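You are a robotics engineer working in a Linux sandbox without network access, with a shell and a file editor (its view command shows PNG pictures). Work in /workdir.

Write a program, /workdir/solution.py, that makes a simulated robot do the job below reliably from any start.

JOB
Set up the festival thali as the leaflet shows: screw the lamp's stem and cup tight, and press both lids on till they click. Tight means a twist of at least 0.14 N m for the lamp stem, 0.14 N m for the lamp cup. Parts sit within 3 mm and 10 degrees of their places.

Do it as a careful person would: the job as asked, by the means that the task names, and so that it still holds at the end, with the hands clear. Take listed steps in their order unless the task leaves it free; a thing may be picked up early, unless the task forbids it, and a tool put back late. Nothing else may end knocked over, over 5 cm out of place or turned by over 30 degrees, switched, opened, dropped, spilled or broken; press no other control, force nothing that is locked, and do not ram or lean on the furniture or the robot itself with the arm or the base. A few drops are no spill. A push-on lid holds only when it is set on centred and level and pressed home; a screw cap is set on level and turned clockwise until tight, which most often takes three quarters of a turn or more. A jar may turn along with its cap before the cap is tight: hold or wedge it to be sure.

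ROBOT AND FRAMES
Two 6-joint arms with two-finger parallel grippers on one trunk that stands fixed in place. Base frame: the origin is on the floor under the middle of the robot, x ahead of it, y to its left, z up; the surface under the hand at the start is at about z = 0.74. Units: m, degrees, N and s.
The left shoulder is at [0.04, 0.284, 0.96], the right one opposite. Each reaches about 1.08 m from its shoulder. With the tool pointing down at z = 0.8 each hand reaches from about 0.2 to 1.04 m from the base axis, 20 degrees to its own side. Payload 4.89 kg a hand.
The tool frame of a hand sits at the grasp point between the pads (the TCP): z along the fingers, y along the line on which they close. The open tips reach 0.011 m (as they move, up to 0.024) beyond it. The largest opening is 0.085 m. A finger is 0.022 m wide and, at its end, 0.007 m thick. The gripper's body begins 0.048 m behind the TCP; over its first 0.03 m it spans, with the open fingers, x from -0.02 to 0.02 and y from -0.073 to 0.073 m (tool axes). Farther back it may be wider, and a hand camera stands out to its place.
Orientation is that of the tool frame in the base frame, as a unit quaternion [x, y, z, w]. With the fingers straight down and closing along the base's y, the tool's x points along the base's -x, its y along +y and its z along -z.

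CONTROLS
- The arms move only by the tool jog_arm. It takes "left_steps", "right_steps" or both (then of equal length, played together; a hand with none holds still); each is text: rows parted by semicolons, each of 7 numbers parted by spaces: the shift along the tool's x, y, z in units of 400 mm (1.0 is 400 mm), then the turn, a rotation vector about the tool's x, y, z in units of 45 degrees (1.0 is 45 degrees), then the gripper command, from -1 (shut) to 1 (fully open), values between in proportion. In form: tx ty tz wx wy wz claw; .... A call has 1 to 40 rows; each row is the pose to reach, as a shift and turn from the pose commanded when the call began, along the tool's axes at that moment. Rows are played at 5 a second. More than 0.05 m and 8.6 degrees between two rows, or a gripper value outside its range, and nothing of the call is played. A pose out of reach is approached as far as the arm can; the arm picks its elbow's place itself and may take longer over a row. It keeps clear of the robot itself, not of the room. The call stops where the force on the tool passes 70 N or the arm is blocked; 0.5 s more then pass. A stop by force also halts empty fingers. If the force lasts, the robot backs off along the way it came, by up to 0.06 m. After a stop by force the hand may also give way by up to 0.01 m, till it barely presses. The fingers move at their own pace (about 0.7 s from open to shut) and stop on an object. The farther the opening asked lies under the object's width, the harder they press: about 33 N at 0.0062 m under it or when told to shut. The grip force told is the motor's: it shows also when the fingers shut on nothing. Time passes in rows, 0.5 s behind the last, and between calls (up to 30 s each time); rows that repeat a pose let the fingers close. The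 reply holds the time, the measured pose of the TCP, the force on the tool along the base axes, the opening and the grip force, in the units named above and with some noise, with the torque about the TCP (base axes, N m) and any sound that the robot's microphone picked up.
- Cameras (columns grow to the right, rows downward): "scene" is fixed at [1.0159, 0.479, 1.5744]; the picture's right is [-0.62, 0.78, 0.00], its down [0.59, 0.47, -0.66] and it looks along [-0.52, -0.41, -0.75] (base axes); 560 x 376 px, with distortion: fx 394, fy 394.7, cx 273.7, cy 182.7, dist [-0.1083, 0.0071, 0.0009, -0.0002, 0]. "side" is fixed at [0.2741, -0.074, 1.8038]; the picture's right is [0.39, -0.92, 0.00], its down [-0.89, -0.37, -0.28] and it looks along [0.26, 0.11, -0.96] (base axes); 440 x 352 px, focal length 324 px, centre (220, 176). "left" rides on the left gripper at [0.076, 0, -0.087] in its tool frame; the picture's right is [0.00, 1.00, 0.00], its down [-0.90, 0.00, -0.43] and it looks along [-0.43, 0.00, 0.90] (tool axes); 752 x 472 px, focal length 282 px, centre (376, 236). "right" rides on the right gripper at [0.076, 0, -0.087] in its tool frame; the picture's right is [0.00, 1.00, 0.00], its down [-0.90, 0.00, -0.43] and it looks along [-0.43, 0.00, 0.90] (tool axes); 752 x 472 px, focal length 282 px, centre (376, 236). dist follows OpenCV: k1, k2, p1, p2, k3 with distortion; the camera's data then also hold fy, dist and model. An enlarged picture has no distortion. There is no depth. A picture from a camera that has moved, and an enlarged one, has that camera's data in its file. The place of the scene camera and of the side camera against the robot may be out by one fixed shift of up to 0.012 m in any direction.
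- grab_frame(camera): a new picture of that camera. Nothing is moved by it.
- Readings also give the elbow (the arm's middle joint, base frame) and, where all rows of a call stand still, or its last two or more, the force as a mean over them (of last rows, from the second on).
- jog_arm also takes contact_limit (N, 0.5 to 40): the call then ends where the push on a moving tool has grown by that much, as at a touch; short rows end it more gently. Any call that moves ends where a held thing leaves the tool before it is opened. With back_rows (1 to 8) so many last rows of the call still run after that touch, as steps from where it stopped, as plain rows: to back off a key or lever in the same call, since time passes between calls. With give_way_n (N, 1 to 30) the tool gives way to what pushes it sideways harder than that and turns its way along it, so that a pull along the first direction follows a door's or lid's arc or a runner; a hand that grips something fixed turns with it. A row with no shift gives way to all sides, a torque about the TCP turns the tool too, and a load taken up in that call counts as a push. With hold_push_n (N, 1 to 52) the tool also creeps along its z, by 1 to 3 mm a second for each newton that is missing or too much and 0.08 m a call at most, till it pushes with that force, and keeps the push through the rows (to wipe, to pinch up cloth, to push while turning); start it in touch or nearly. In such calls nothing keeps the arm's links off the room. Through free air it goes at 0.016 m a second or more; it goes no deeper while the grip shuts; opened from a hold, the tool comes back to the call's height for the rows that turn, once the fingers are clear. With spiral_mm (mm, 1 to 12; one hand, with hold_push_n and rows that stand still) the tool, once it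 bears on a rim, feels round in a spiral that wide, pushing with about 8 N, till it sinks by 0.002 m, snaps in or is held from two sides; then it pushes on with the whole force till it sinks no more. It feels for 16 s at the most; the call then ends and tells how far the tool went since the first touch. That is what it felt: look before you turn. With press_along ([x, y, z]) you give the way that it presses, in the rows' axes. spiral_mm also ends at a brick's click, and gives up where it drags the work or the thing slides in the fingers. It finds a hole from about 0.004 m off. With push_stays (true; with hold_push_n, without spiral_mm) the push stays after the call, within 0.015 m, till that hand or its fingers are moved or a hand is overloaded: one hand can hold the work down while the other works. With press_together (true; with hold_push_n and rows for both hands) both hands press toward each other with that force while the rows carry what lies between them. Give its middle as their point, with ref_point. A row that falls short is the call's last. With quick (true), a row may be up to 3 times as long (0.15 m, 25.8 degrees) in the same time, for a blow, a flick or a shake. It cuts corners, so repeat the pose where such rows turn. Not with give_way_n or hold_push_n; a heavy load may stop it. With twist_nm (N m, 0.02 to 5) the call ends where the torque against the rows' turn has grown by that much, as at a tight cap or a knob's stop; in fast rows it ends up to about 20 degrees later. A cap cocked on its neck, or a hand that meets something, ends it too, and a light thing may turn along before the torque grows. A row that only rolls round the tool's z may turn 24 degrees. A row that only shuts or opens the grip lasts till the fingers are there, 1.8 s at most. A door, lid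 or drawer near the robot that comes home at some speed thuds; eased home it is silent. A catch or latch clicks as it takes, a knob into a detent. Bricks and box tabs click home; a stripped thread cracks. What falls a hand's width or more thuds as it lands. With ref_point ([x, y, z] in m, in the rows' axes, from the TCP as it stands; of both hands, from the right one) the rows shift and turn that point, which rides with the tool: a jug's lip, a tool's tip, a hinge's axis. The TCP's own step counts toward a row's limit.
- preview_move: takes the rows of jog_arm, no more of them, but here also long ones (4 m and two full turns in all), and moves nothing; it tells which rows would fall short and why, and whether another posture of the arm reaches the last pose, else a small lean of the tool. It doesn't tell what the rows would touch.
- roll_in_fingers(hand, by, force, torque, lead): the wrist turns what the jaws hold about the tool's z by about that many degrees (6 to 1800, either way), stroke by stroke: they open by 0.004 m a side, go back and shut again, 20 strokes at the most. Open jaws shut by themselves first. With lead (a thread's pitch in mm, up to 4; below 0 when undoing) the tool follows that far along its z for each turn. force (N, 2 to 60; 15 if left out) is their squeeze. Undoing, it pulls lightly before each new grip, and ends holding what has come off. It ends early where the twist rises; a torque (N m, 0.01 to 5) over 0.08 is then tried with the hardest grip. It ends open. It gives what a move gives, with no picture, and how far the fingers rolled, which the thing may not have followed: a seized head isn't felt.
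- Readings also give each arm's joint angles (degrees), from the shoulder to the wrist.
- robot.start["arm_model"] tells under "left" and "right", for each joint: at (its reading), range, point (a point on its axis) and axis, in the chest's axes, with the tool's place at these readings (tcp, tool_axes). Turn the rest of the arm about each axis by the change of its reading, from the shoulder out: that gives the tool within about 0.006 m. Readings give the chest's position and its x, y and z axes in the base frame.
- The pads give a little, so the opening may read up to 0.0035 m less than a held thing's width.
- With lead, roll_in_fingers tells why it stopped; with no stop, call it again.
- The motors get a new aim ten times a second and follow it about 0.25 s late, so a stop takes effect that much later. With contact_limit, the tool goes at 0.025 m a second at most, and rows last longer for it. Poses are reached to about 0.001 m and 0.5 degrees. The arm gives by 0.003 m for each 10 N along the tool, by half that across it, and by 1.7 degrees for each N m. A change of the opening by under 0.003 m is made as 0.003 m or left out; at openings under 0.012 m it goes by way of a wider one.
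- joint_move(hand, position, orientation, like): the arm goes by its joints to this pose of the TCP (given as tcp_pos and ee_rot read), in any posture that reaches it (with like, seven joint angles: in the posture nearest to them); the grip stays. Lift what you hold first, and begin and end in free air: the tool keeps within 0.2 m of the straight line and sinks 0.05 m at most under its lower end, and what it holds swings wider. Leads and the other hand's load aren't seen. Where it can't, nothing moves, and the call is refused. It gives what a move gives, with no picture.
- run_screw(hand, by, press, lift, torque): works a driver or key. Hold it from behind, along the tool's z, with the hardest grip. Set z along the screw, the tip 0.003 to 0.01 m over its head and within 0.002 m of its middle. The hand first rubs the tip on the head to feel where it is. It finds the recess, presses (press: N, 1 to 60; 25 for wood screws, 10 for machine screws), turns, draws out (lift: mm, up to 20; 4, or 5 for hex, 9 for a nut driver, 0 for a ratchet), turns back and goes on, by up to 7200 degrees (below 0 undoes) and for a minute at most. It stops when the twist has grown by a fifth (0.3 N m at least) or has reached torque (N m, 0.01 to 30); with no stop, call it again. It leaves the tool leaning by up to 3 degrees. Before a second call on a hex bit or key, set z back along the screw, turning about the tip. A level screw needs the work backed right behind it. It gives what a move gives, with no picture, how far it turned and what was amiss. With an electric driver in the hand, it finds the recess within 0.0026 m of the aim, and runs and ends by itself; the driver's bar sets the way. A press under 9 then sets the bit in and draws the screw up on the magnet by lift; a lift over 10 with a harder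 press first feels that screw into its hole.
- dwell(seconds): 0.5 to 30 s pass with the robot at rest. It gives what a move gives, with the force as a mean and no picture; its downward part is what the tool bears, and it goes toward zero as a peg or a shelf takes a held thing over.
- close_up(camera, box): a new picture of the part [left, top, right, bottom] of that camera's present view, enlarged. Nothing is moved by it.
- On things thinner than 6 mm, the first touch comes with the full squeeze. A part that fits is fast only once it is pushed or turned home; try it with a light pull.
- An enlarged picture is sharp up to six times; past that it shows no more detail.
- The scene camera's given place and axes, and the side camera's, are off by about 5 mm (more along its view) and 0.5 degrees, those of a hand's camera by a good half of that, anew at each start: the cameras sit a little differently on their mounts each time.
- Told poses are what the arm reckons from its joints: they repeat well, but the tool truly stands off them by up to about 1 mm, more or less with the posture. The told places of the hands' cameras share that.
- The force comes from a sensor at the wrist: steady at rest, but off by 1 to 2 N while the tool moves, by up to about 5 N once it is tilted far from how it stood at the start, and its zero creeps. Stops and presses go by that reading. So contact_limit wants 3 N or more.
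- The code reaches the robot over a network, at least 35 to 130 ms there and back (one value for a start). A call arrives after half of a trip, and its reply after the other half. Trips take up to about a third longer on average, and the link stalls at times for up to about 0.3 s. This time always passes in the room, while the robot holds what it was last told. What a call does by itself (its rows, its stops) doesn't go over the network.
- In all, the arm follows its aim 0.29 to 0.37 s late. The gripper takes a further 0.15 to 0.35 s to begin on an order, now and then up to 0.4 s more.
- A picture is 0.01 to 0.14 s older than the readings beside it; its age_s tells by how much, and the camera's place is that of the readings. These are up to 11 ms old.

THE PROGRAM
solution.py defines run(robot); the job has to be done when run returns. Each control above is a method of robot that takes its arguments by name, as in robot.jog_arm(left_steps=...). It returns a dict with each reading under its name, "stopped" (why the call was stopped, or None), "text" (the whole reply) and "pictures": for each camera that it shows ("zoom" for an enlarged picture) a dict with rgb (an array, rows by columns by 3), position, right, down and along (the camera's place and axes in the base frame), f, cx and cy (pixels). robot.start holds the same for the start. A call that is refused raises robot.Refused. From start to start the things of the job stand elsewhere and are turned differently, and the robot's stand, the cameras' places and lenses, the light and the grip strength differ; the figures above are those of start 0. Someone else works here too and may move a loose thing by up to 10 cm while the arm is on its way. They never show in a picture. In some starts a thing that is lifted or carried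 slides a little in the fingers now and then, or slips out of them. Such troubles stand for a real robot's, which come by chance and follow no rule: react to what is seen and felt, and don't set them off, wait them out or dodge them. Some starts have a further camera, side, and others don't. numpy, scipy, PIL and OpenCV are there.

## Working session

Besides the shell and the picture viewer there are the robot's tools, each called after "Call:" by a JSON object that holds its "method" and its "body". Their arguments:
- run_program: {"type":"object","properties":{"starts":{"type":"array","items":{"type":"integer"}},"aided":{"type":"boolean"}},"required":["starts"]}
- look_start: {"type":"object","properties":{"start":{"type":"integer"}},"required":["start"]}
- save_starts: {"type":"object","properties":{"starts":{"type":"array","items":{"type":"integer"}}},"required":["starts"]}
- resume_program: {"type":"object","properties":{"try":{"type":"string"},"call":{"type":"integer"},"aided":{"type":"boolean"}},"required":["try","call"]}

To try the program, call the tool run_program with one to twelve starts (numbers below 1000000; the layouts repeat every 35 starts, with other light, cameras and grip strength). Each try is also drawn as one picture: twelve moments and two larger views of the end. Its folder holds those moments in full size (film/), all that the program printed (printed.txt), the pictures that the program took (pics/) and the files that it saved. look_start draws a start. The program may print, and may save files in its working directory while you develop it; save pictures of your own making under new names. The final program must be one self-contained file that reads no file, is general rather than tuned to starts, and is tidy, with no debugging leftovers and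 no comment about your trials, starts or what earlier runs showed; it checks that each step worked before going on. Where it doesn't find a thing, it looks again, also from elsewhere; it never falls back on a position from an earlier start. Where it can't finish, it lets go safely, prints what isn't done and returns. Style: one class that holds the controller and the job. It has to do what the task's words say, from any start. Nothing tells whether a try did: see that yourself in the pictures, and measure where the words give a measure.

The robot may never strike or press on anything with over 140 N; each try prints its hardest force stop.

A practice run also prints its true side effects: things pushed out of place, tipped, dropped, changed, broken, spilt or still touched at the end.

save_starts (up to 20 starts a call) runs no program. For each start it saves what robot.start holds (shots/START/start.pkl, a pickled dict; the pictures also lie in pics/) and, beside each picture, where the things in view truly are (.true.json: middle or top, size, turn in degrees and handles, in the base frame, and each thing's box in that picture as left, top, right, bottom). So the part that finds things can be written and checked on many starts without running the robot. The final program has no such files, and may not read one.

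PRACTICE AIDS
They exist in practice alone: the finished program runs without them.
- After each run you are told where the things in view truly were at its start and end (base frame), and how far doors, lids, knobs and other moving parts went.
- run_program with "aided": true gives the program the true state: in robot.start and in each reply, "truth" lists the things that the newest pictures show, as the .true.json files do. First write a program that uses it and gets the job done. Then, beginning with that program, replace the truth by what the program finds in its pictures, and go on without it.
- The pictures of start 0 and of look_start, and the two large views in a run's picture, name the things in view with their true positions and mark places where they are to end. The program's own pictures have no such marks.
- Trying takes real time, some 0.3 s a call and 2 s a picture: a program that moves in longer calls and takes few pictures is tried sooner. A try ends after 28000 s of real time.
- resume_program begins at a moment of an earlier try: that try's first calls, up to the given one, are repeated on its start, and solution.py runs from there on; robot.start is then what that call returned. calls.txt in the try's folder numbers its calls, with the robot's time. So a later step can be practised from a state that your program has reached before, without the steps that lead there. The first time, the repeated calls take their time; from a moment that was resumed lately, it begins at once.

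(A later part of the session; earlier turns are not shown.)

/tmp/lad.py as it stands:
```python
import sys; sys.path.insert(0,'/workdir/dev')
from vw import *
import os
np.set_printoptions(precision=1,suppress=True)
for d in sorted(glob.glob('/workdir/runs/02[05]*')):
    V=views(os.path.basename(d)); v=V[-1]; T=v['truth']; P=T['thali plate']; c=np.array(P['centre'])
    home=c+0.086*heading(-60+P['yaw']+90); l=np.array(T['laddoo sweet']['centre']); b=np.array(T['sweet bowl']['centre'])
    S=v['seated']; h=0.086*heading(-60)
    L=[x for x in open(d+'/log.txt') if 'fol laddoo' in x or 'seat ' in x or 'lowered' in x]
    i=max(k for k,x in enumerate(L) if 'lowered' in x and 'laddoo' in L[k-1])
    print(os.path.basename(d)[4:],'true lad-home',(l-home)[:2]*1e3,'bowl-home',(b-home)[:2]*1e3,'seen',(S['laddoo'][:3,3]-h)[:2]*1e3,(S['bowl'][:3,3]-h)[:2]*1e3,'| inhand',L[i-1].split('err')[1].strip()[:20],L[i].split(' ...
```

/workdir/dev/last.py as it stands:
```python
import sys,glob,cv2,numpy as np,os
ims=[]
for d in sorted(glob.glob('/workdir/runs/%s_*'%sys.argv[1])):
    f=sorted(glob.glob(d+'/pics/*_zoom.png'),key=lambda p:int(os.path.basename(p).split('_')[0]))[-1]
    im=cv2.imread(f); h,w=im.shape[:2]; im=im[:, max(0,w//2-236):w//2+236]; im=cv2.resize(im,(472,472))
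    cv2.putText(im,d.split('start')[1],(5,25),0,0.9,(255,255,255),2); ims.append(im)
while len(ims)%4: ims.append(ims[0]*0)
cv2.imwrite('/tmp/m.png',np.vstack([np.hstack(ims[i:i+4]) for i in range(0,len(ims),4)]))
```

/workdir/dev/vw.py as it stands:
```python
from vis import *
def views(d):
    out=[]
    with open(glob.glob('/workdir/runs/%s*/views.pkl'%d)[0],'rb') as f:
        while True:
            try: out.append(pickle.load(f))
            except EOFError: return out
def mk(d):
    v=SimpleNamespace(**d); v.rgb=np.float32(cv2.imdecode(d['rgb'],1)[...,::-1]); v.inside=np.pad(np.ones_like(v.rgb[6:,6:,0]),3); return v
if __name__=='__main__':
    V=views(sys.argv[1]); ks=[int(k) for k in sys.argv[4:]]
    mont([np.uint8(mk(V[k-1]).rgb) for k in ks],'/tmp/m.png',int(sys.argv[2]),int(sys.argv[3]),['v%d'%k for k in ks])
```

Call:
{"method": "run_program", "body": {"starts": [370,372,373,374,376,377,378,379,381,382,383,387]}}

```text
start 370: the program ran to its end; ended at 1297 s after 689 calls; force stops 0; side effects: none; picture: runs/046_start370/film.png
truly, at the start (base frame, m): tea light middle [0.395, 0.115, 0.748], turned -84.0 degrees; powder pot middle [0.592, -0.151, 0.765], turned 165.0 degrees; rice pot middle [0.665, 0.363, 0.765], turned 170.0 degrees; copper urn middle [0.627, -0.078, 0.778], turned -180.0 degrees; leaf crown middle [0.431, 0.398, 0.771], turned 122.0 degrees; model coconut middle [0.678, -0.327, 0.766], turned 21.0 degrees; hand bell middle [0.518, -0.175, 0.787], turned 36.0 degrees; sweet bowl middle [0.561, 0.402, 0.76], turned -89.0 degrees; laddoo sweet middle [0.501, -0.378, 0.758], turned 94.0 degrees; lamp stem middle [0.556, 0.636, 0.755], turned 64.0 degrees; lamp cup middle [0.678, 0.488, 0.758],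 turned -52.0 degrees; powder pot lid middle [0.778, 0.327, 0.753], turned -101.0 degrees; rice pot lid middle [0.419, -0.143, 0.762], turned -139.0 degrees; thali plate middle [0.585, 0.12, 0.757], turned -90.0 degrees; green project board middle [0.575, 0.12, 0.744], turned -90.0 degrees; thali leaflet middle [0.886, 0.056, 0.873], turned -89.0 degrees
truly, at the end (base frame, m): tea light middle [0.499, 0.121, 0.826], turned -38.0 degrees; powder pot middle [0.54, 0.194, 0.77], turned -173.0 degrees; rice pot middle [0.541, 0.046, 0.77], turned 158.0 degrees; copper urn middle [0.67, 0.12, 0.783], turned -126.0 degrees; leaf crown middle [0.668, 0.122, 0.826], turned 126.0 degrees; model coconut middle [0.67, 0.12, 0.841], turned 58.0 degrees; hand bell middle [0.627, 0.195, 0.792], turned 78.0 degrees; sweet bowl middle [0.627, 0.046, 0.765], turned -111.0 degrees; laddoo sweet middle [0.627, 0.046, 0.777], turned 123.0 degrees; lamp stem middle [0.498, 0.12, 0.784], turned 28.0 degrees; lamp cup middle [0.498, 0.12, 0.816], turned -67.0 degrees; powder pot lid middle [0.54, 0.194, 0.793], turned -118.0 degrees; rice pot lid middle [0.541, 0.046, 0.793], turned -112.0 degrees
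bowl: it has moved
The thali is set up.

start 372: the program ran to its end; ended at 1341 s after 659 calls; force stops 0; side effects: none; picture: runs/046_start372/film.png
truly, at the start (base frame, m): tea light middle [0.402, -0.02, 0.753], turned -42.0 degrees; powder pot middle [0.439, -0.482, 0.756], turned 127.0 degrees; rice pot middle [0.654, 0.154, 0.765], turned 87.0 degrees; copper urn middle [0.658, -0.426, 0.778], turned 171.0 degrees; leaf crown middle [0.764, 0.175, 0.762], turned -4.0 degrees; model coconut middle [0.657, -0.312, 0.775], turned -159.0 degrees; hand bell middle [0.427, -0.26, 0.787], turned -177.0 degrees; sweet bowl middle [0.554, 0.228, 0.76], turned -9.0 degrees; laddoo sweet middle [0.554, -0.215, 0.767], turned 176.0 degrees; lamp stem middle [0.487, 0.423, 0.755], turned 84.0 degrees; lamp cup middle [0.591, 0.382, 0.754], turned -30.0 degrees; powder pot lid middle [0.441, 0.295, 0.762], turned 45.0 degrees; rice pot lid middle [0.518, -0.443, 0.759], turned 169.0 degrees; thali plate middle [0.585, -0.03, 0.757], turned -90.0 degrees; green project board middle [0.575, -0.03, 0.744], turned -90.0 degrees
truly, at the end (base frame, m): tea light middle [0.499, -0.03, 0.826], turned -57.0 degrees; powder pot middle [0.542, 0.045, 0.77], turned 161.0 degrees; rice pot middle [0.541, -0.105, 0.77], turned 56.0 degrees; copper urn middle [0.671, -0.03, 0.783], turned 169.0 degrees; leaf crown middle [0.674, -0.03, 0.826], turned -18.0 degrees; model coconut middle [0.671, -0.029, 0.841], turned -123.0 degrees; hand bell middle [0.628, 0.044, 0.792], turned -143.0 degrees; sweet bowl middle [0.628, -0.105, 0.765], turned -41.0 degrees; laddoo sweet middle [0.628, -0.106, 0.777], turned -172.0 degrees; lamp stem middle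 [0.499, -0.03, 0.784], turned 125.0 degrees; lamp cup middle [0.499, -0.03, 0.816], turned 23.0 degrees; powder pot lid middle [0.542, 0.045, 0.793], turned 26.0 degrees; rice pot lid middle [0.541, -0.105, 0.793], turned -86.0 degrees
The thali is set up.

start 373: the program ran to its end; ended at 1486 s after 757 calls; force stops 0; side effects: none; picture: runs/046_start373/film.png
truly, at the start (base frame, m): tea light middle [0.523, -0.449, 0.748], turned 95.0 degrees; powder pot middle [0.802, -0.372, 0.765], turned -60.0 degrees; rice pot middle [0.501, 0.106, 0.761], turned 75.0 degrees; copper urn middle [0.634, -0.514, 0.769], turned -70.0 degrees; leaf crown middle [0.74, 0.176, 0.771], turned 129.0 degrees; model coconut middle [0.809, -0.253, 0.775], turned 91.0 degrees; hand bell middle [0.744, -0.302, 0.787], turned 174.0 degrees; sweet bowl middle [0.796, 0.34, 0.76], turned -25.0 degrees; laddoo sweet middle [0.693, -0.228, 0.767], turned -90.0 degrees; lamp stem middle [0.608, 0.206, 0.764], turned 146.0 degrees; lamp cup middle [0.547, 0.408, 0.75], turned 85.0 degrees; powder pot lid middle [0.499, 0.291, 0.758], turned -55.0 degrees; rice pot lid middle [0.493, -0.163, 0.757], turned 21.0 degrees; thali plate middle [0.685, -0.03, 0.757], turned -90.0 degrees; green project board middle [0.675, -0.03, 0.744], turned -90.0 degrees; thali leaflet middle [0.979, -0.013, 0.873], turned -88.0 degrees
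truly, at the end (base frame, m): tea light middle [0.599, -0.029, 0.826], turned 59.0 degrees; powder pot middle [0.641, 0.045, 0.77], turned -35.0 degrees; rice pot middle [0.641, -0.104, 0.77], turned 45.0 degrees; copper urn middle [0.771, -0.03, 0.783], turned -72.0 degrees; leaf crown middle [0.769, -0.028, 0.826], turned 126.0 degrees; model coconut middle [0.771, -0.03, 0.841], turned 46.0 degrees; hand bell middle [0.728, 0.045, 0.792], turned -164.0 degrees; sweet bowl middle [0.727, -0.105, 0.765], turned -76.0 degrees; laddoo sweet middle [0.728, -0.105, 0.777], turned -79.0 degrees; lamp stem middle [0.598, -0.029, 0.784], turned 178.0 degrees; lamp cup middle [0.598, -0.029, 0.816], turned 56.0 degrees; powder pot lid middle [0.641, 0.045, 0.793], turned -68.0 degrees; rice pot lid middle [0.641, -0.104, 0.793], turned 45.0 degrees
bowl: it has slid in the fingers
coconut: it slipped out of the fingers
The thali is set up.

start 374: the program ran to its end; ended at 1336 s after 686 calls; force stops 0; side effects: none; picture: runs/046_start374/film.png
truly, at the start (base frame, m): tea light middle [0.438, -0.121, 0.757], turned 19.0 degrees; powder pot middle [0.399, -0.257, 0.761], turned 59.0 degrees; rice pot middle [0.462, 0.331, 0.765], turned 175.0 degrees; copper urn middle [0.7, -0.236, 0.778], turned 167.0 degrees; leaf crown middle [0.691, 0.337, 0.771], turned -104.0 degrees; model coconut middle [0.549, -0.055, 0.775], turned 94.0 degrees; hand bell middle [0.609, -0.123, 0.787], turned 81.0 degrees; sweet bowl middle [0.403, 0.574, 0.751], turned 113.0 degrees; laddoo sweet middle [0.514, -0.172, 0.767], turned 100.0 degrees; lamp stem middle [0.484, 0.543, 0.755], turned -164.0 degrees; lamp cup middle [0.636, 0.511, 0.758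], turned -114.0 degrees; powder pot lid middle [0.538, 0.355, 0.762], turned 139.0 degrees; rice pot lid middle [0.706, -0.109, 0.762], turned -151.0 degrees; thali plate middle [0.585, 0.12, 0.757], turned -90.0 degrees; green project board middle [0.575, 0.12, 0.744], turned -90.0 degrees; thali leaflet middle [0.911, 0.169, 0.873], turned -83.0 degrees
truly, at the end (base frame, m): tea light middle [0.498, 0.12, 0.826], turned 63.0 degrees; powder pot middle [0.542, 0.195, 0.77], turned 108.0 degrees; rice pot middle [0.542, 0.046, 0.77], turned 133.0 degrees; copper urn middle [0.671, 0.12, 0.783], turned -136.0 degrees; leaf crown middle [0.671, 0.118, 0.826], turned -89.0 degrees; model coconut middle [0.671, 0.121, 0.841], turned 133.0 degrees; hand bell middle [0.628, 0.195, 0.792], turned 121.0 degrees; sweet bowl middle [0.627, 0.045, 0.765], turned 90.0 degrees; laddoo sweet middle [0.628, 0.045, 0.777], turned 133.0 degrees; lamp stem middle [0.499, 0.121, 0.784], turned -147.0 degrees; lamp cup middle [0.499, 0.121, 0.816], turned -137.0 degrees; powder pot lid middle [0.542, 0.195, 0.793], turned 129.0 degrees; rice pot lid middle [0.542, 0.046, 0.793], turned -116.0 degrees
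rice pot: it has moved
The thali is set up.

start 376: the program ran to its end; ended at 1628 s after 851 calls; force stops 0; side effects: none; picture: runs/046_start376/film.png
truly, at the start (base frame, m): tea light middle [0.5, -0.082, 0.753], turned -130.0 degrees; powder pot middle [0.507, -0.244, 0.763], turned -27.0 degrees; rice pot middle [0.734, 0.265, 0.765], turned -15.0 degrees; copper urn middle [0.589, -0.316, 0.778], turned 17.0 degrees; leaf crown middle [0.584, 0.556, 0.762], turned 177.0 degrees; model coconut middle [0.667, -0.119, 0.775], turned 10.0 degrees; hand bell middle [0.699, -0.349, 0.782], turned 30.0 degrees; sweet bowl middle [0.761, 0.463, 0.76], turned 177.0 degrees; laddoo sweet middle [0.766, -0.297, 0.767], turned 98.0 degrees; lamp stem middle [0.67, 0.481, 0.759], turned 147.0 degrees; lamp cup middle [0.63, 0.265, 0.758], turned -139.0 degrees; powder pot lid middle [0.845, 0.404, 0.759], turned -52.0 degrees; rice pot lid middle [0.621, -0.178, 0.762], turned -98.0 degrees; thali plate middle [0.685, 0.07, 0.757], turned -90.0 degrees; green project board middle [0.675, 0.07, 0.744], turned -90.0 degrees
truly, at the end (base frame, m): tea light middle [0.598, 0.069, 0.826], turned -108.0 degrees; powder pot middle [0.641, 0.144, 0.77], turned 18.0 degrees; rice pot middle [0.641, -0.006, 0.77], turned -40.0 degrees; copper urn middle [0.771, 0.07, 0.783], turned 16.0 degrees; leaf crown middle [0.769, 0.072, 0.826], turned 126.0 degrees; model coconut middle [0.77, 0.069, 0.841], turned 45.0 degrees; hand bell middle [0.728, 0.144, 0.792], turned -20.0 degrees; sweet bowl middle [0.727, -0.004, 0.765], turned 147.0 degrees; laddoo sweet middle [0.727, -0.005, 0.777], turned 127.0 degrees; lamp stem middle [0.598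, 0.069, 0.784], turned -176.0 degrees; lamp cup middle [0.598, 0.069, 0.816], turned -154.0 degrees; powder pot lid middle [0.641, 0.144, 0.793], turned -99.0 degrees; rice pot lid middle [0.641, -0.006, 0.793], turned -77.0 degrees
laddoo: it does not go in
powder lid: it slipped out of the fingers
crown: it slipped out of the fingers
The thali is set up.

start 377: the program ran to its end; ended at 1408 s after 722 calls; force stops 0; side effects: none; picture: runs/046_start377/film.png
truly, at the start (base frame, m): tea light middle [0.669, -0.385, 0.756], turned 101.0 degrees; powder pot middle [0.693, -0.171, 0.765], turned -49.0 degrees; rice pot middle [0.396, 0.192, 0.76], turned -54.0 degrees; copper urn middle [0.554, -0.454, 0.769], turned -95.0 degrees; leaf crown middle [0.659, 0.398, 0.771], turned 89.0 degrees; model coconut middle [0.454, -0.345, 0.775], turned -7.0 degrees; hand bell middle [0.39, -0.03, 0.782], turned -78.0 degrees; sweet bowl middle [0.419, 0.306, 0.76], turned -150.0 degrees; laddoo sweet middle [0.595, -0.324, 0.767], turned -109.0 degrees; lamp stem middle [0.511, 0.31, 0.764], turned 84.0 degrees; lamp cup middle [0.608, 0.281, 0.758], turned 88.0 degrees; powder pot lid middle [0.489, 0.418, 0.762], turned 105.0 degrees; rice pot lid middle [0.403, -0.124, 0.759], turned 165.0 degrees; thali plate middle [0.585, 0.02, 0.757], turned -90.0 degrees; green project board middle [0.575, 0.02, 0.744], turned -90.0 degrees; thali leaflet middle [0.892, 0.087, 0.873], turned -83.0 degrees
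truly, at the end (base frame, m): tea light middle [0.498, 0.02, 0.826], turned 37.0 degrees; powder pot middle [0.541, 0.095, 0.77], turned -19.0 degrees; rice pot middle [0.541, -0.055, 0.77], turned -89.0 degrees; copper urn middle [0.671, 0.021, 0.783], turned -78.0 degrees; leaf crown middle [0.672, 0.023, 0.826], turned 54.0 degrees; model coconut middle [0.67, 0.021, 0.841], turned 57.0 degrees; hand bell middle [0.628, 0.095, 0.792], turned -50.0 degrees; sweet bowl middle [0.628, -0.055, 0.765], turned 156.0 degrees; laddoo sweet middle [0.628, -0.053, 0.777], turned -82.0 degrees; lamp stem middle [0.498, 0.02, 0.784], turned 170.0 degrees; lamp cup middle [0.498, 0.02, 0.816], turned 63.0 degrees; powder pot lid middle [0.541, 0.095, 0.793], turned 80.0 degrees; rice pot lid middle [0.541, -0.055, 0.793], turned -159.0 degrees
urn: it has moved
coconut: it slipped out of the fingers
The thali is set up.

start 378: the program ran to its end; ended at 1421 s after 745 calls; force stops 0; side effects: none; picture: runs/046_start378/film.png
truly, at the start (base frame, m): tea light middle [0.395, -0.11, 0.748], turned -117.0 degrees; powder pot middle [0.676, -0.391, 0.756], turned 99.0 degrees; rice pot middle [0.679, 0.283, 0.765], turned -40.0 degrees; copper urn middle [0.813, -0.195, 0.769], turned -85.0 degrees; leaf crown middle [0.758, 0.403, 0.761], turned -67.0 degrees; model coconut middle [0.686, -0.275, 0.775], turned -176.0 degrees; hand bell middle [0.391, -0.188, 0.782], turned -90.0 degrees; sweet bowl middle [0.409, 0.421, 0.759], turned -83.0 degrees; laddoo sweet middle [0.452, -0.257, 0.767], turned 163.0 degrees; lamp stem middle [0.595, 0.31, 0.764], turned 72.0 degrees; lamp cup middle [0.403, 0.264, 0.754], turned -167.0 degrees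; powder pot lid middle [0.654, 0.408, 0.762], turned 146.0 degrees; rice pot lid middle [0.609, -0.387, 0.753], turned 1.0 degrees; thali plate middle [0.585, 0.07, 0.757], turned -90.0 degrees; green project board middle [0.575, 0.07, 0.744], turned -90.0 degrees; thali leaflet middle [0.882, 0.096, 0.873], turned -94.0 degrees
truly, at the end (base frame, m): tea light middle [0.497, 0.07, 0.826], turned -77.0 degrees; powder pot middle [0.541, 0.144, 0.77], turned 142.0 degrees; rice pot middle [0.539, -0.005, 0.77], turned -67.0 degrees; copper urn middle [0.668, 0.068, 0.783], turned -112.0 degrees; leaf crown middle [0.669, 0.065, 0.826], turned -91.0 degrees; model coconut middle [0.669, 0.068, 0.841], turned -138.0 degrees; hand bell middle [0.627, 0.143, 0.792], turned -62.0 degrees; sweet bowl middle [0.625, -0.006, 0.765], turned -71.0 degrees; laddoo sweet middle [0.625, -0.005, 0.777], turned -172.0 degrees; lamp stem middle [0.497, 0.07, 0.784], turned 109.0 degrees; lamp cup middle [0.497, 0.07, 0.816], turned 161.0 degrees; powder pot lid middle [0.541, 0.144, 0.793], turned 137.0 degrees; rice pot lid middle [0.539, -0.005, 0.793], turned 36.0 degrees
The thali is set up.

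start 379: the program ran to its end; ended at 1445 s after 703 calls; force stops 0; side effects: none; picture: runs/046_start379/film.png
truly, at the start (base frame, m): tea light middle [0.408, -0.133, 0.755], turned 145.0 degrees; powder pot middle [0.399, -0.273, 0.761], turned -6.0 degrees; rice pot middle [0.405, 0.329, 0.762], turned 165.0 degrees; copper urn middle [0.762, -0.233, 0.769], turned 21.0 degrees; leaf crown middle [0.585, 0.517, 0.771], turned 31.0 degrees; model coconut middle [0.638, -0.202, 0.775], turned 60.0 degrees; hand bell middle [0.473, -0.358, 0.778], turned 34.0 degrees; sweet bowl middle [0.443, 0.41, 0.76], turned -20.0 degrees; laddoo sweet middle [0.567, -0.104, 0.767], turned 132.0 degrees; lamp stem middle [0.69, 0.48, 0.764], turned 60.0 degrees; lamp cup middle [0.527, 0.365, 0.758], turned -62.0 degrees; powder pot lid middle [0.688, 0.324, 0.762], turned 174.0 degrees; rice pot lid middle [0.53, -0.232, 0.762], turned -172.0 degrees; thali plate middle [0.585, 0.12, 0.757], turned -90.0 degrees; thali leaflet middle [0.916, 0.135, 0.873], turned -104.0 degrees; green project board middle [0.575, 0.12, 0.744], turned -90.0 degrees
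truly, at the end (base frame, m): tea light middle [0.498, 0.121, 0.826], turned -178.0 degrees; powder pot middle [0.542, 0.196, 0.77], turned 40.0 degrees; rice pot middle [0.541, 0.047, 0.77], turned 145.0 degrees; copper urn middle [0.671, 0.12, 0.783], turned 77.0 degrees; leaf crown middle [0.673, 0.12, 0.826], turned -19.0 degrees; model coconut middle [0.671, 0.121, 0.841], turned 98.0 degrees; hand bell middle [0.628, 0.195, 0.792], turned 59.0 degrees; sweet bowl middle [0.628, 0.046, 0.765], turned -35.0 degrees; laddoo sweet middle [0.628, 0.046, 0.777], turned 168.0 degrees; lamp stem middle [0.499, 0.121, 0.784], turned 75.0 degrees; lamp cup middle [0.499, 0.121, 0.816], turned -72.0 degrees; powder pot lid middle [0.542, 0.196, 0.793], turned 170.0 degrees; rice pot lid middle [0.541, 0.047, 0.793], turned -144.0 degrees
bell: it is not where it was
The thali is set up.

start 381: the program ran to its end; ended at 1482 s after 732 calls; force stops 0; side effects: none; picture: runs/046_start381/film.png
truly, at the start (base frame, m): tea light middle [0.841, -0.319, 0.757], turned -73.0 degrees; powder pot middle [0.547, -0.281, 0.761], turned 149.0 degrees; rice pot middle [0.723, 0.481, 0.762], turned 168.0 degrees; copper urn middle [0.632, -0.134, 0.778], turned 173.0 degrees; leaf crown middle [0.711, 0.262, 0.771], turned -42.0 degrees; model coconut middle [0.54, -0.124, 0.766], turned 170.0 degrees; hand bell middle [0.77, -0.38, 0.778], turned -165.0 degrees; sweet bowl middle [0.626, 0.489, 0.756], turned -104.0 degrees; laddoo sweet middle [0.846, -0.133, 0.767], turned -39.0 degrees; lamp stem middle [0.68, 0.365, 0.764], turned 107.0 degrees; lamp cup middle [0.803, 0.289, 0.758], turned -116.0 degrees; powder pot lid middle [0.593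, 0.361, 0.762], turned 27.0 degrees; rice pot lid middle [0.986, -0.215, 0.753], turned -10.0 degrees; thali plate middle [0.735, 0.07, 0.757], turned -90.0 degrees; green project board middle [0.725, 0.07, 0.744], turned -90.0 degrees
truly, at the end (base frame, m): tea light middle [0.647, 0.07, 0.826], turned -50.0 degrees; powder pot middle [0.691, 0.144, 0.77], turned -179.0 degrees; rice pot middle [0.69, -0.005, 0.77], turned 46.0 degrees; copper urn middle [0.82, 0.07, 0.783], turned 155.0 degrees; leaf crown middle [0.821, 0.067, 0.826], turned -90.0 degrees; model coconut middle [0.82, 0.07, 0.841], turned 171.0 degrees; hand bell middle [0.778, 0.145, 0.792], turned -172.0 degrees; sweet bowl middle [0.776, -0.004, 0.765], turned -39.0 degrees; laddoo sweet middle [0.777, -0.004, 0.777], turned -13.0 degrees; lamp stem middle [0.648, 0.07, 0.784], turned 75.0 degrees; lamp cup middle [0.648, 0.07, 0.816], turned -135.0 degrees; powder pot lid middle [0.691, 0.144, 0.793], turned 11.0 degrees; rice pot lid middle [0.69, -0.005, 0.793], turned 13.0 degrees
The thali is set up.

start 382: the program ran to its end; ended at 1365 s after 701 calls; force stops 0; side effects: none; picture: runs/046_start382/film.png
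truly, at the start (base frame, m): tea light middle [0.654, -0.414, 0.748], turned 111.0 degrees; powder pot middle [0.57, -0.191, 0.765], turned -32.0 degrees; rice pot middle [0.831, 0.265, 0.765], turned 78.0 degrees; copper urn middle [0.725, -0.122, 0.778], turned -30.0 degrees; leaf crown middle [0.767, 0.444, 0.771], turned 124.0 degrees; model coconut middle [0.787, -0.263, 0.775], turned 9.0 degrees; hand bell middle [0.489, -0.226, 0.782], turned 44.0 degrees; sweet bowl middle [0.625, 0.264, 0.76], turned -67.0 degrees; laddoo sweet middle [0.595, -0.273, 0.767], turned 19.0 degrees; lamp stem middle [0.795, 0.352, 0.764], turned 98.0 degrees; lamp cup middle [0.507, 0.397, 0.755], turned -47.0 degrees; powder pot lid middle [0.516, 0.273, 0.762], turned -117.0 degrees; rice pot lid middle [0.68, -0.319, 0.762], turned 56.0 degrees; thali plate middle [0.685, 0.07, 0.757], turned -90.0 degrees; green project board middle [0.675, 0.07, 0.744], turned -90.0 degrees; thali leaflet middle [1.006, 0.077, 0.873], turned -101.0 degrees
truly, at the end (base frame, m): tea light middle [0.595, 0.071, 0.826], turned 144.0 degrees; powder pot middle [0.638, 0.146, 0.77], turned 2.0 degrees; rice pot middle [0.637, -0.003, 0.77], turned 58.0 degrees; copper urn middle [0.766, 0.07, 0.783], turned -13.0 degrees; leaf crown middle [0.764, 0.072, 0.826], turned 126.0 degrees; model coconut middle [0.766, 0.069, 0.841], turned 45.0 degrees; hand bell middle [0.724, 0.145, 0.792], turned 76.0 degrees; sweet bowl middle [0.723, -0.004, 0.765], turned -92.0 degrees; laddoo sweet middle [0.724, -0.005, 0.777], turned 35.0 degrees; lamp stem middle [0.595, 0.071, 0.784], turned -53.0 degrees; lamp cup middle [0.595, 0.071, 0.816], turned -51.0 degrees; powder pot lid middle [0.638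, 0.146, 0.793], turned -131.0 degrees; rice pot lid middle [0.637, -0.003, 0.793], turned 76.0 degrees
The thali is set up.

start 383: the program ran to its end; ended at 1407 s after 683 calls; force stops 0; side effects: none; picture: runs/046_start383/film.png
truly, at the start (base frame, m): tea light middle [0.657, -0.083, 0.757], turned 126.0 degrees; powder pot middle [0.517, -0.328, 0.756], turned -9.0 degrees; rice pot middle [0.798, 0.327, 0.761], turned -1.0 degrees; copper urn middle [0.75, -0.092, 0.778], turned -109.0 degrees; leaf crown middle [0.679, 0.319, 0.771], turned 29.0 degrees; model coconut middle [0.757, -0.264, 0.775], turned -4.0 degrees; hand bell middle [0.476, -0.195, 0.787], turned 91.0 degrees; sweet bowl middle [0.453, 0.349, 0.757], turned 100.0 degrees; laddoo sweet middle [0.686, -0.198, 0.767], turned 130.0 degrees; lamp stem middle [0.568, 0.406, 0.764], turned 72.0 degrees; lamp cup middle [0.63, 0.506, 0.758], turned 7.0 degrees; powder pot lid middle [0.63, 0.61, 0.753], turned 60.0 degrees; rice pot lid middle [0.554, -0.239, 0.762], turned -180.0 degrees; thali plate middle [0.635, 0.12, 0.757], turned -90.0 degrees; green project board middle [0.625, 0.12, 0.744], turned -90.0 degrees
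truly, at the end (base frame, m): tea light middle [0.549, 0.12, 0.826], turned 162.0 degrees; powder pot middle [0.592, 0.195, 0.77], turned 27.0 degrees; rice pot middle [0.591, 0.046, 0.77], turned -21.0 degrees; copper urn middle [0.721, 0.12, 0.783], turned -52.0 degrees; leaf crown middle [0.723, 0.119, 0.826], turned -19.0 degrees; model coconut middle [0.72, 0.12, 0.841], turned 28.0 degrees; hand bell middle [0.678, 0.195, 0.792], turned 124.0 degrees; sweet bowl middle [0.677, 0.045, 0.765], turned 80.0 degrees; laddoo sweet middle [0.677, 0.045, 0.777], turned 156.0 degrees; lamp stem middle [0.548, 0.121, 0.784], turned 161.0 degrees; lamp cup middle [0.548, 0.121, 0.816], turned 14.0 degrees; powder pot lid middle [0.592, 0.195, 0.793], turned 50.0 degrees; rice pot lid middle [0.591, 0.046, 0.793], turned -151.0 degrees
cup: it has moved
The thali is set up.

start 387: the program ran to its end; ended at 1416 s after 736 calls; force stops 0; side effects: none; picture: runs/046_start387/film.png
truly, at the start (base frame, m): tea light middle [0.377, -0.43, 0.748], turned -114.0 degrees; powder pot middle [0.528, -0.265, 0.765], turned -123.0 degrees; rice pot middle [0.35, 0.414, 0.761], turned -99.0 degrees; copper urn middle [0.707, -0.248, 0.773], turned -100.0 degrees; leaf crown middle [0.343, 0.344, 0.762], turned -94.0 degrees; model coconut middle [0.541, -0.187, 0.775], turned -116.0 degrees; hand bell middle [0.61, -0.353, 0.787], turned 79.0 degrees; sweet bowl middle [0.441, 0.226, 0.76], turned 63.0 degrees; laddoo sweet middle [0.43, -0.305, 0.767], turned 139.0 degrees; lamp stem middle [0.447, 0.296, 0.764], turned -171.0 degrees; lamp cup middle [0.525, 0.305, 0.758], turned -90.0 degrees; powder pot lid middle [0.636, 0.335, 0.762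], turned -93.0 degrees; rice pot lid middle [0.638, -0.157, 0.762], turned -4.0 degrees; thali plate middle [0.535, 0.02, 0.757], turned -90.0 degrees; green project board middle [0.525, 0.02, 0.744], turned -90.0 degrees; thali leaflet middle [0.868, 0.052, 0.873], turned -91.0 degrees
truly, at the end (base frame, m): tea light middle [0.447, 0.021, 0.826], turned -74.0 degrees; powder pot middle [0.49, 0.095, 0.77], turned -80.0 degrees; rice pot middle [0.49, -0.055, 0.77], turned -162.0 degrees; copper urn middle [0.619, 0.019, 0.783], turned -44.0 degrees; leaf crown middle [0.618, 0.016, 0.826], turned -92.0 degrees; model coconut middle [0.619, 0.019, 0.841], turned -81.0 degrees; hand bell middle [0.577, 0.095, 0.792], turned 117.0 degrees; sweet bowl middle [0.575, -0.055, 0.765], turned 38.0 degrees; laddoo sweet middle [0.575, -0.055, 0.777], turned 168.0 degrees; lamp stem middle [0.447, 0.02, 0.784], turned 18.0 degrees; lamp cup middle [0.447, 0.02, 0.816], turned -104.0 degrees; powder pot lid middle [0.49, 0.095, 0.793], turned -109.0 degrees; rice pot lid middle [0.49, -0.055, 0.793], turned 26.0 degrees
cup: it has moved
The thali is set up.
```

```bash
cd /workdir && cmp solution.py dev/final_v3.py && echo same && python3 dev/last.py 046 && python3 dev/lad.py 046; ls runs/046
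```

```text
same
370 3 views; from bowl 0.2 mm, from plate seat 0.8 mm, bearing 74, z 5.8
372 3 views; from bowl 1.5 mm, from plate seat 1.5 mm, bearing -80, z 5.9
373 3 views; from bowl 0.9 mm, from plate seat 0.8 mm, bearing -23, z 6.0
374 3 views; from bowl 1.0 mm, from plate seat 0.9 mm, bearing -15, z 5.9
376 2 views; from bowl 0.1 mm, from plate seat 0.8 mm, bearing -35, z 5.5
377 3 views; from bowl 1.3 mm, from plate seat 1.5 mm, bearing 61, z 5.9
378 3 views; from bowl 0.9 mm, from plate seat 1.5 mm, bearing 107, z 6.1
379 3 views; from bowl 0.9 mm, from plate seat 0.9 mm, bearing 22, z 6.0
381 1 views; from bowl 5.3 mm, from plate seat 1.6 mm, bearing -4, z 4.5
382 3 views; from bowl 1.4 mm, from plate seat 1.1 mm, bearing -20, z 5.5
383 3 views; from bowl 0.5 mm, from plate seat 0.4 mm, bearing 8, z 5.8
387 3 views; from bowl 0.5 mm, from plate seat 0.8 mm, bearing 75, z 5.8ls: cannot access 'runs/046': No such file or directory
```

View /tmp/m.png

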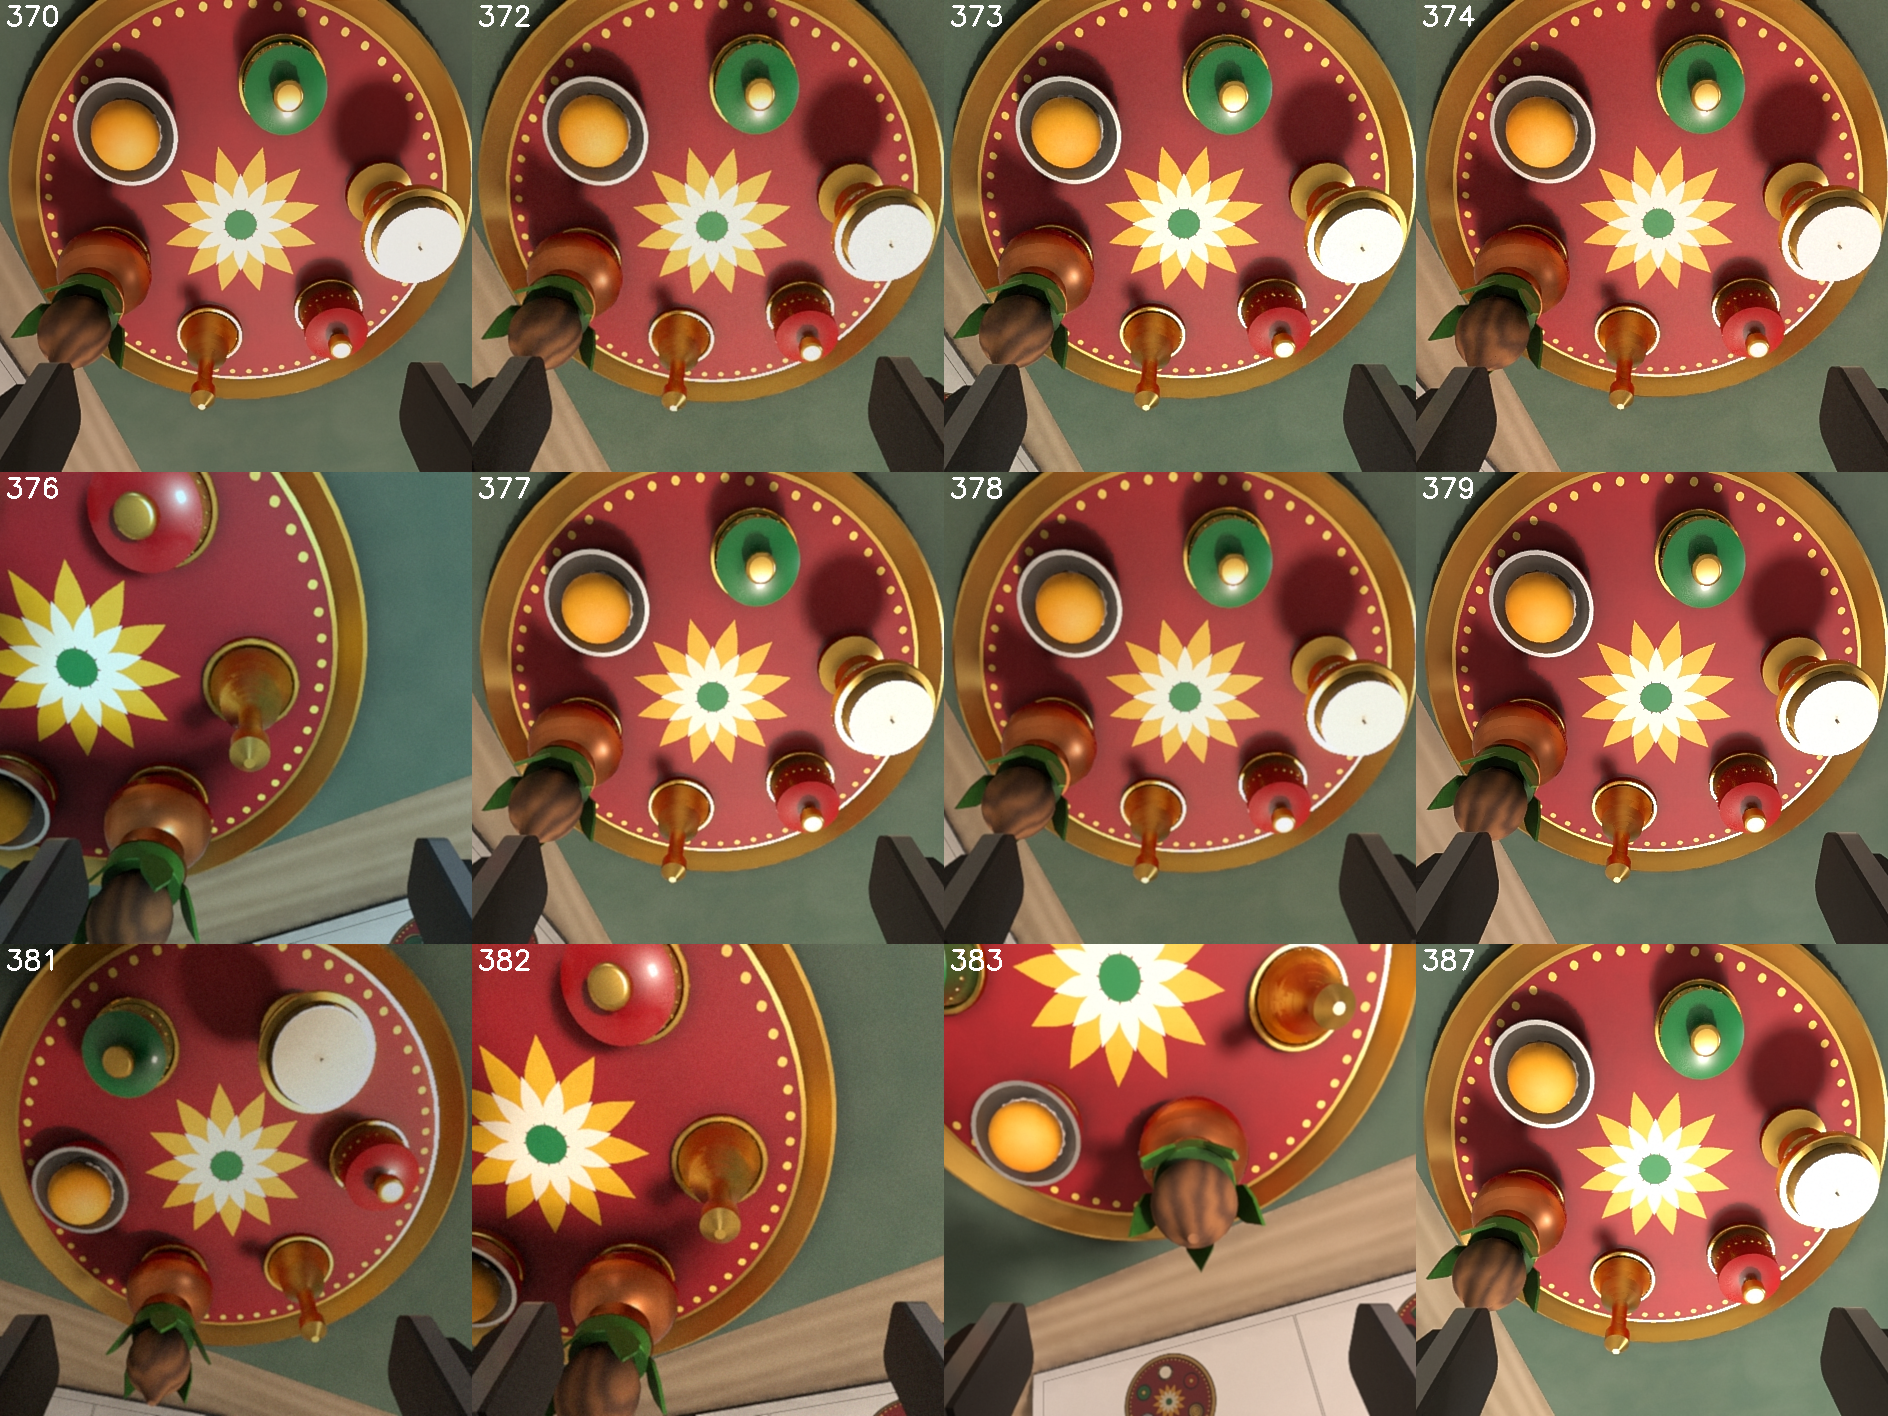

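```bash
cd /workdir && cat dev/lad.py; cat dev/last.py; ls
```

```text
"""laddoo offset from bowl and from the plate's seat, fitted in a run's last close-ups"""
import sys,glob,os,json
sys.path.insert(0,'/workdir/dev')
exec(open('/workdir/dev/final_v2.py').read())
def view(f):
    j=json.load(open(f[:-3]+'json')); rgb=np.float32(cv2.imread(f)[...,::-1])
    cam=camera_of(j)
    return SimpleNamespace(rgb=rgb,f=j['f'],centre=np.array([j['cx'],j['cy']])-.5,inside=np.pad(np.ones_like(rgb[6:,6:,0]),3),paints=None,camera=cam,board_colour=np.array([70,90,75.]),tool=shifted(cam,UP),opening=.085)
for d in sorted(sum([glob.glob('/workdir/runs/%s*'%a) for a in sys.argv[1:]],[])):
    F=sorted(glob.glob(d+'/pics/*_zoom.png'),key=lambda p:int(os.path.basename(p).split('_')[0]))[-4:]
    V=[]
    for f in F:
        v=view(f); g=pose_of(reddest_disc(v,.754))
        p,s=fit_plate([v],g,np.arange(-3,3.1,1.5),0.03,ANY_WAY)
        if s>.45: v.camera=inverse(p)@v.camera; V.append(v)
    h=pose_of(SEAT_CIRCLE*heading(-60)); V=[v for v in V if in_sight(v,h[:3,3]+.03*BALL).all()]
    b=refine([focus(v,h[:3,3]+.015*UP,.046,.0003) for v in V],shape_of('bowl'),h,(.001,.0007,.0004,.0003),UNTURNED,[(shape_of('laddoo'),shifted(h,.0048*UP))])
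    l=refine([focus(v,h[:3,3]+.02*UP,.046,.0003) for v in V],shape_of('laddoo'),shifted(h,.0048*UP),(.002,.0015,.001,.0007,.0004,.0003),UNTURNED,[(shape_of('bowl'),b)])
    print(d.split('start')[1],len(V),'views; from bowl %.1f mm, from plate seat %.1f mm, bearing %.0f, z %.1f'%(length((l-b)[:2,3])*1e3,length((l-h)[:2,3])*1e3,bearing((l-b)[:2,3]),l[2,3]*1e3))
import sys,glob,cv2,numpy as np,os
ims=[]
for d in sorted(glob.glob('/workdir/runs/%s_*'%sys.argv[1])):
    f=sorted(glob.glob(d+'/pics/*_zoom.png'),key=lambda p:int(os.path.basename(p).split('_')[0]))[-1]
    im=cv2.imread(f); h,w=im.shape[:2]; im=im[:, max(0,w//2-236):w//2+236]; im=cv2.resize(im,(472,472))
    cv2.putText(im,d.split('start')[1],(5,25),0,0.9,(255,255,255),2); ims.append(im)
while len(ims)%4: ims.append(ims[0]*0)
cv2.imwrite('/tmp/m.png',np.vstack([np.hstack(ims[i:i+4]) for i in range(0,len(ims),4)]))
dev
pics
runs
shots
solution.py
src
start0
```

```bash
cd /workdir && ls -d runs/046*; d=$(ls -d runs/046*381); ls $d; cat $d/printed.txt; ls $d/pics | grep png | tail -15; tail -30 $d/calls.txt | cut -c1-160
```

```text
runs/046_start370
runs/046_start372
runs/046_start373
runs/046_start374
runs/046_start376
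runs/046_start377
runs/046_start378
runs/046_start379
runs/046_start381
runs/046_start382
runs/046_start383
runs/046_start387
calls.txt
film
film.png
pics
printed.txt
solution.py
The thali is set up.
737_zoom.png
738_left.png
747_zoom.png
749_zoom.png
752_right.png
756_zoom.png
758_zoom.png
763_zoom.png
769_zoom.png
777_zoom.png
778_left.png
788_zoom.png
790_zoom.png
793_zoom.png
795_zoom.png
703 1412.8 s jog_arm
704 1414.0 s jog_arm
705 1416.5 s jog_arm
706 1416.6 s close_up
707 1420.8 s jog_arm
708 1424.6 s jog_arm
709 1428.4 s jog_arm
710 1432.4 s jog_arm
711 1436.9 s jog_arm
712 1441.0 s jog_arm
713 1442.8 s jog_arm
714 1442.9 s close_up
715 1443.1 s grab_frame
716 1444.6 s jog_arm
717 1445.7 s jog_arm
718 1446.9 s jog_arm
719 1452.2 s jog_arm
720 1456.3 s jog_arm
721 1457.8 s jog_arm
722 1459.6 s jog_arm
723 1460.9 s jog_arm
724 1463.0 s jog_arm
725 1463.1 s close_up
726 1467.1 s jog_arm
727 1467.2 s close_up
728 1471.0 s jog_arm
729 1471.1 s close_up
730 1475.1 s jog_arm
731 1475.2 s close_up
732 1481.5 s jog_arm
```

```bash
cd /workdir && for d in runs/046*; do echo "== $d"; cat $d/printed.txt; done
```

```text
== runs/046_start370
bowl: it has moved
The thali is set up.
== runs/046_start372
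The thali is set up.
== runs/046_start373
bowl: it has slid in the fingers
coconut: it slipped out of the fingers
The thali is set up.
== runs/046_start374
rice pot: it has moved
The thali is set up.
== runs/046_start376
laddoo: it does not go in
powder lid: it slipped out of the fingers
crown: it slipped out of the fingers
The thali is set up.
== runs/046_start377
urn: it has moved
coconut: it slipped out of the fingers
The thali is set up.
== runs/046_start378
The thali is set up.
== runs/046_start379
bell: it is not where it was
The thali is set up.
== runs/046_start381
The thali is set up.
== runs/046_start382
The thali is set up.
== runs/046_start383
cup: it has moved
The thali is set up.
== runs/046_start387
cup: it has moved
The thali is set up.
```

```bash
cd /workdir && cat > /tmp/mm.py <<'E'
import glob,cv2,numpy as np,os
rows=[]
for s in (376,381,382,383):
    d='/workdir/runs/046_start%d'%s
    F=sorted(glob.glob(d+'/pics/*_zoom.png'),key=lambda p:int(os.path.basename(p).split('_')[0]))[-5:]
    r=[]
    for f in F:
        im=cv2.imread(f); h,w=im.shape[:2]; im=im[:, max(0,w//2-236):w//2+236]; im=cv2.resize(im,(390,390))
        cv2.putText(im,'%d %s'%(s,os.path.basename(f)[:4]),(5,25),0,0.8,(255,255,255),2); r.append(im)
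    rows.append(np.hstack(r))
cv2.imwrite('/tmp/m2.png',np.vstack(rows))
E
python3 /tmp/mm.py
sed -e 's/\[-4:\]/[-14:]/' -e "s#'/workdir/runs/%s\*'#'/workdir/runs/%s*'#" dev/lad.py > /tmp/lad14.py; python3 /tmp/lad14.py 046_start381 046_start376
```

```text
376 4 views; from bowl 0.4 mm, from plate seat 1.1 mm, bearing -136, z 6.0
381 1 views; from bowl 5.3 mm, from plate seat 1.6 mm, bearing -4, z 4.5
```

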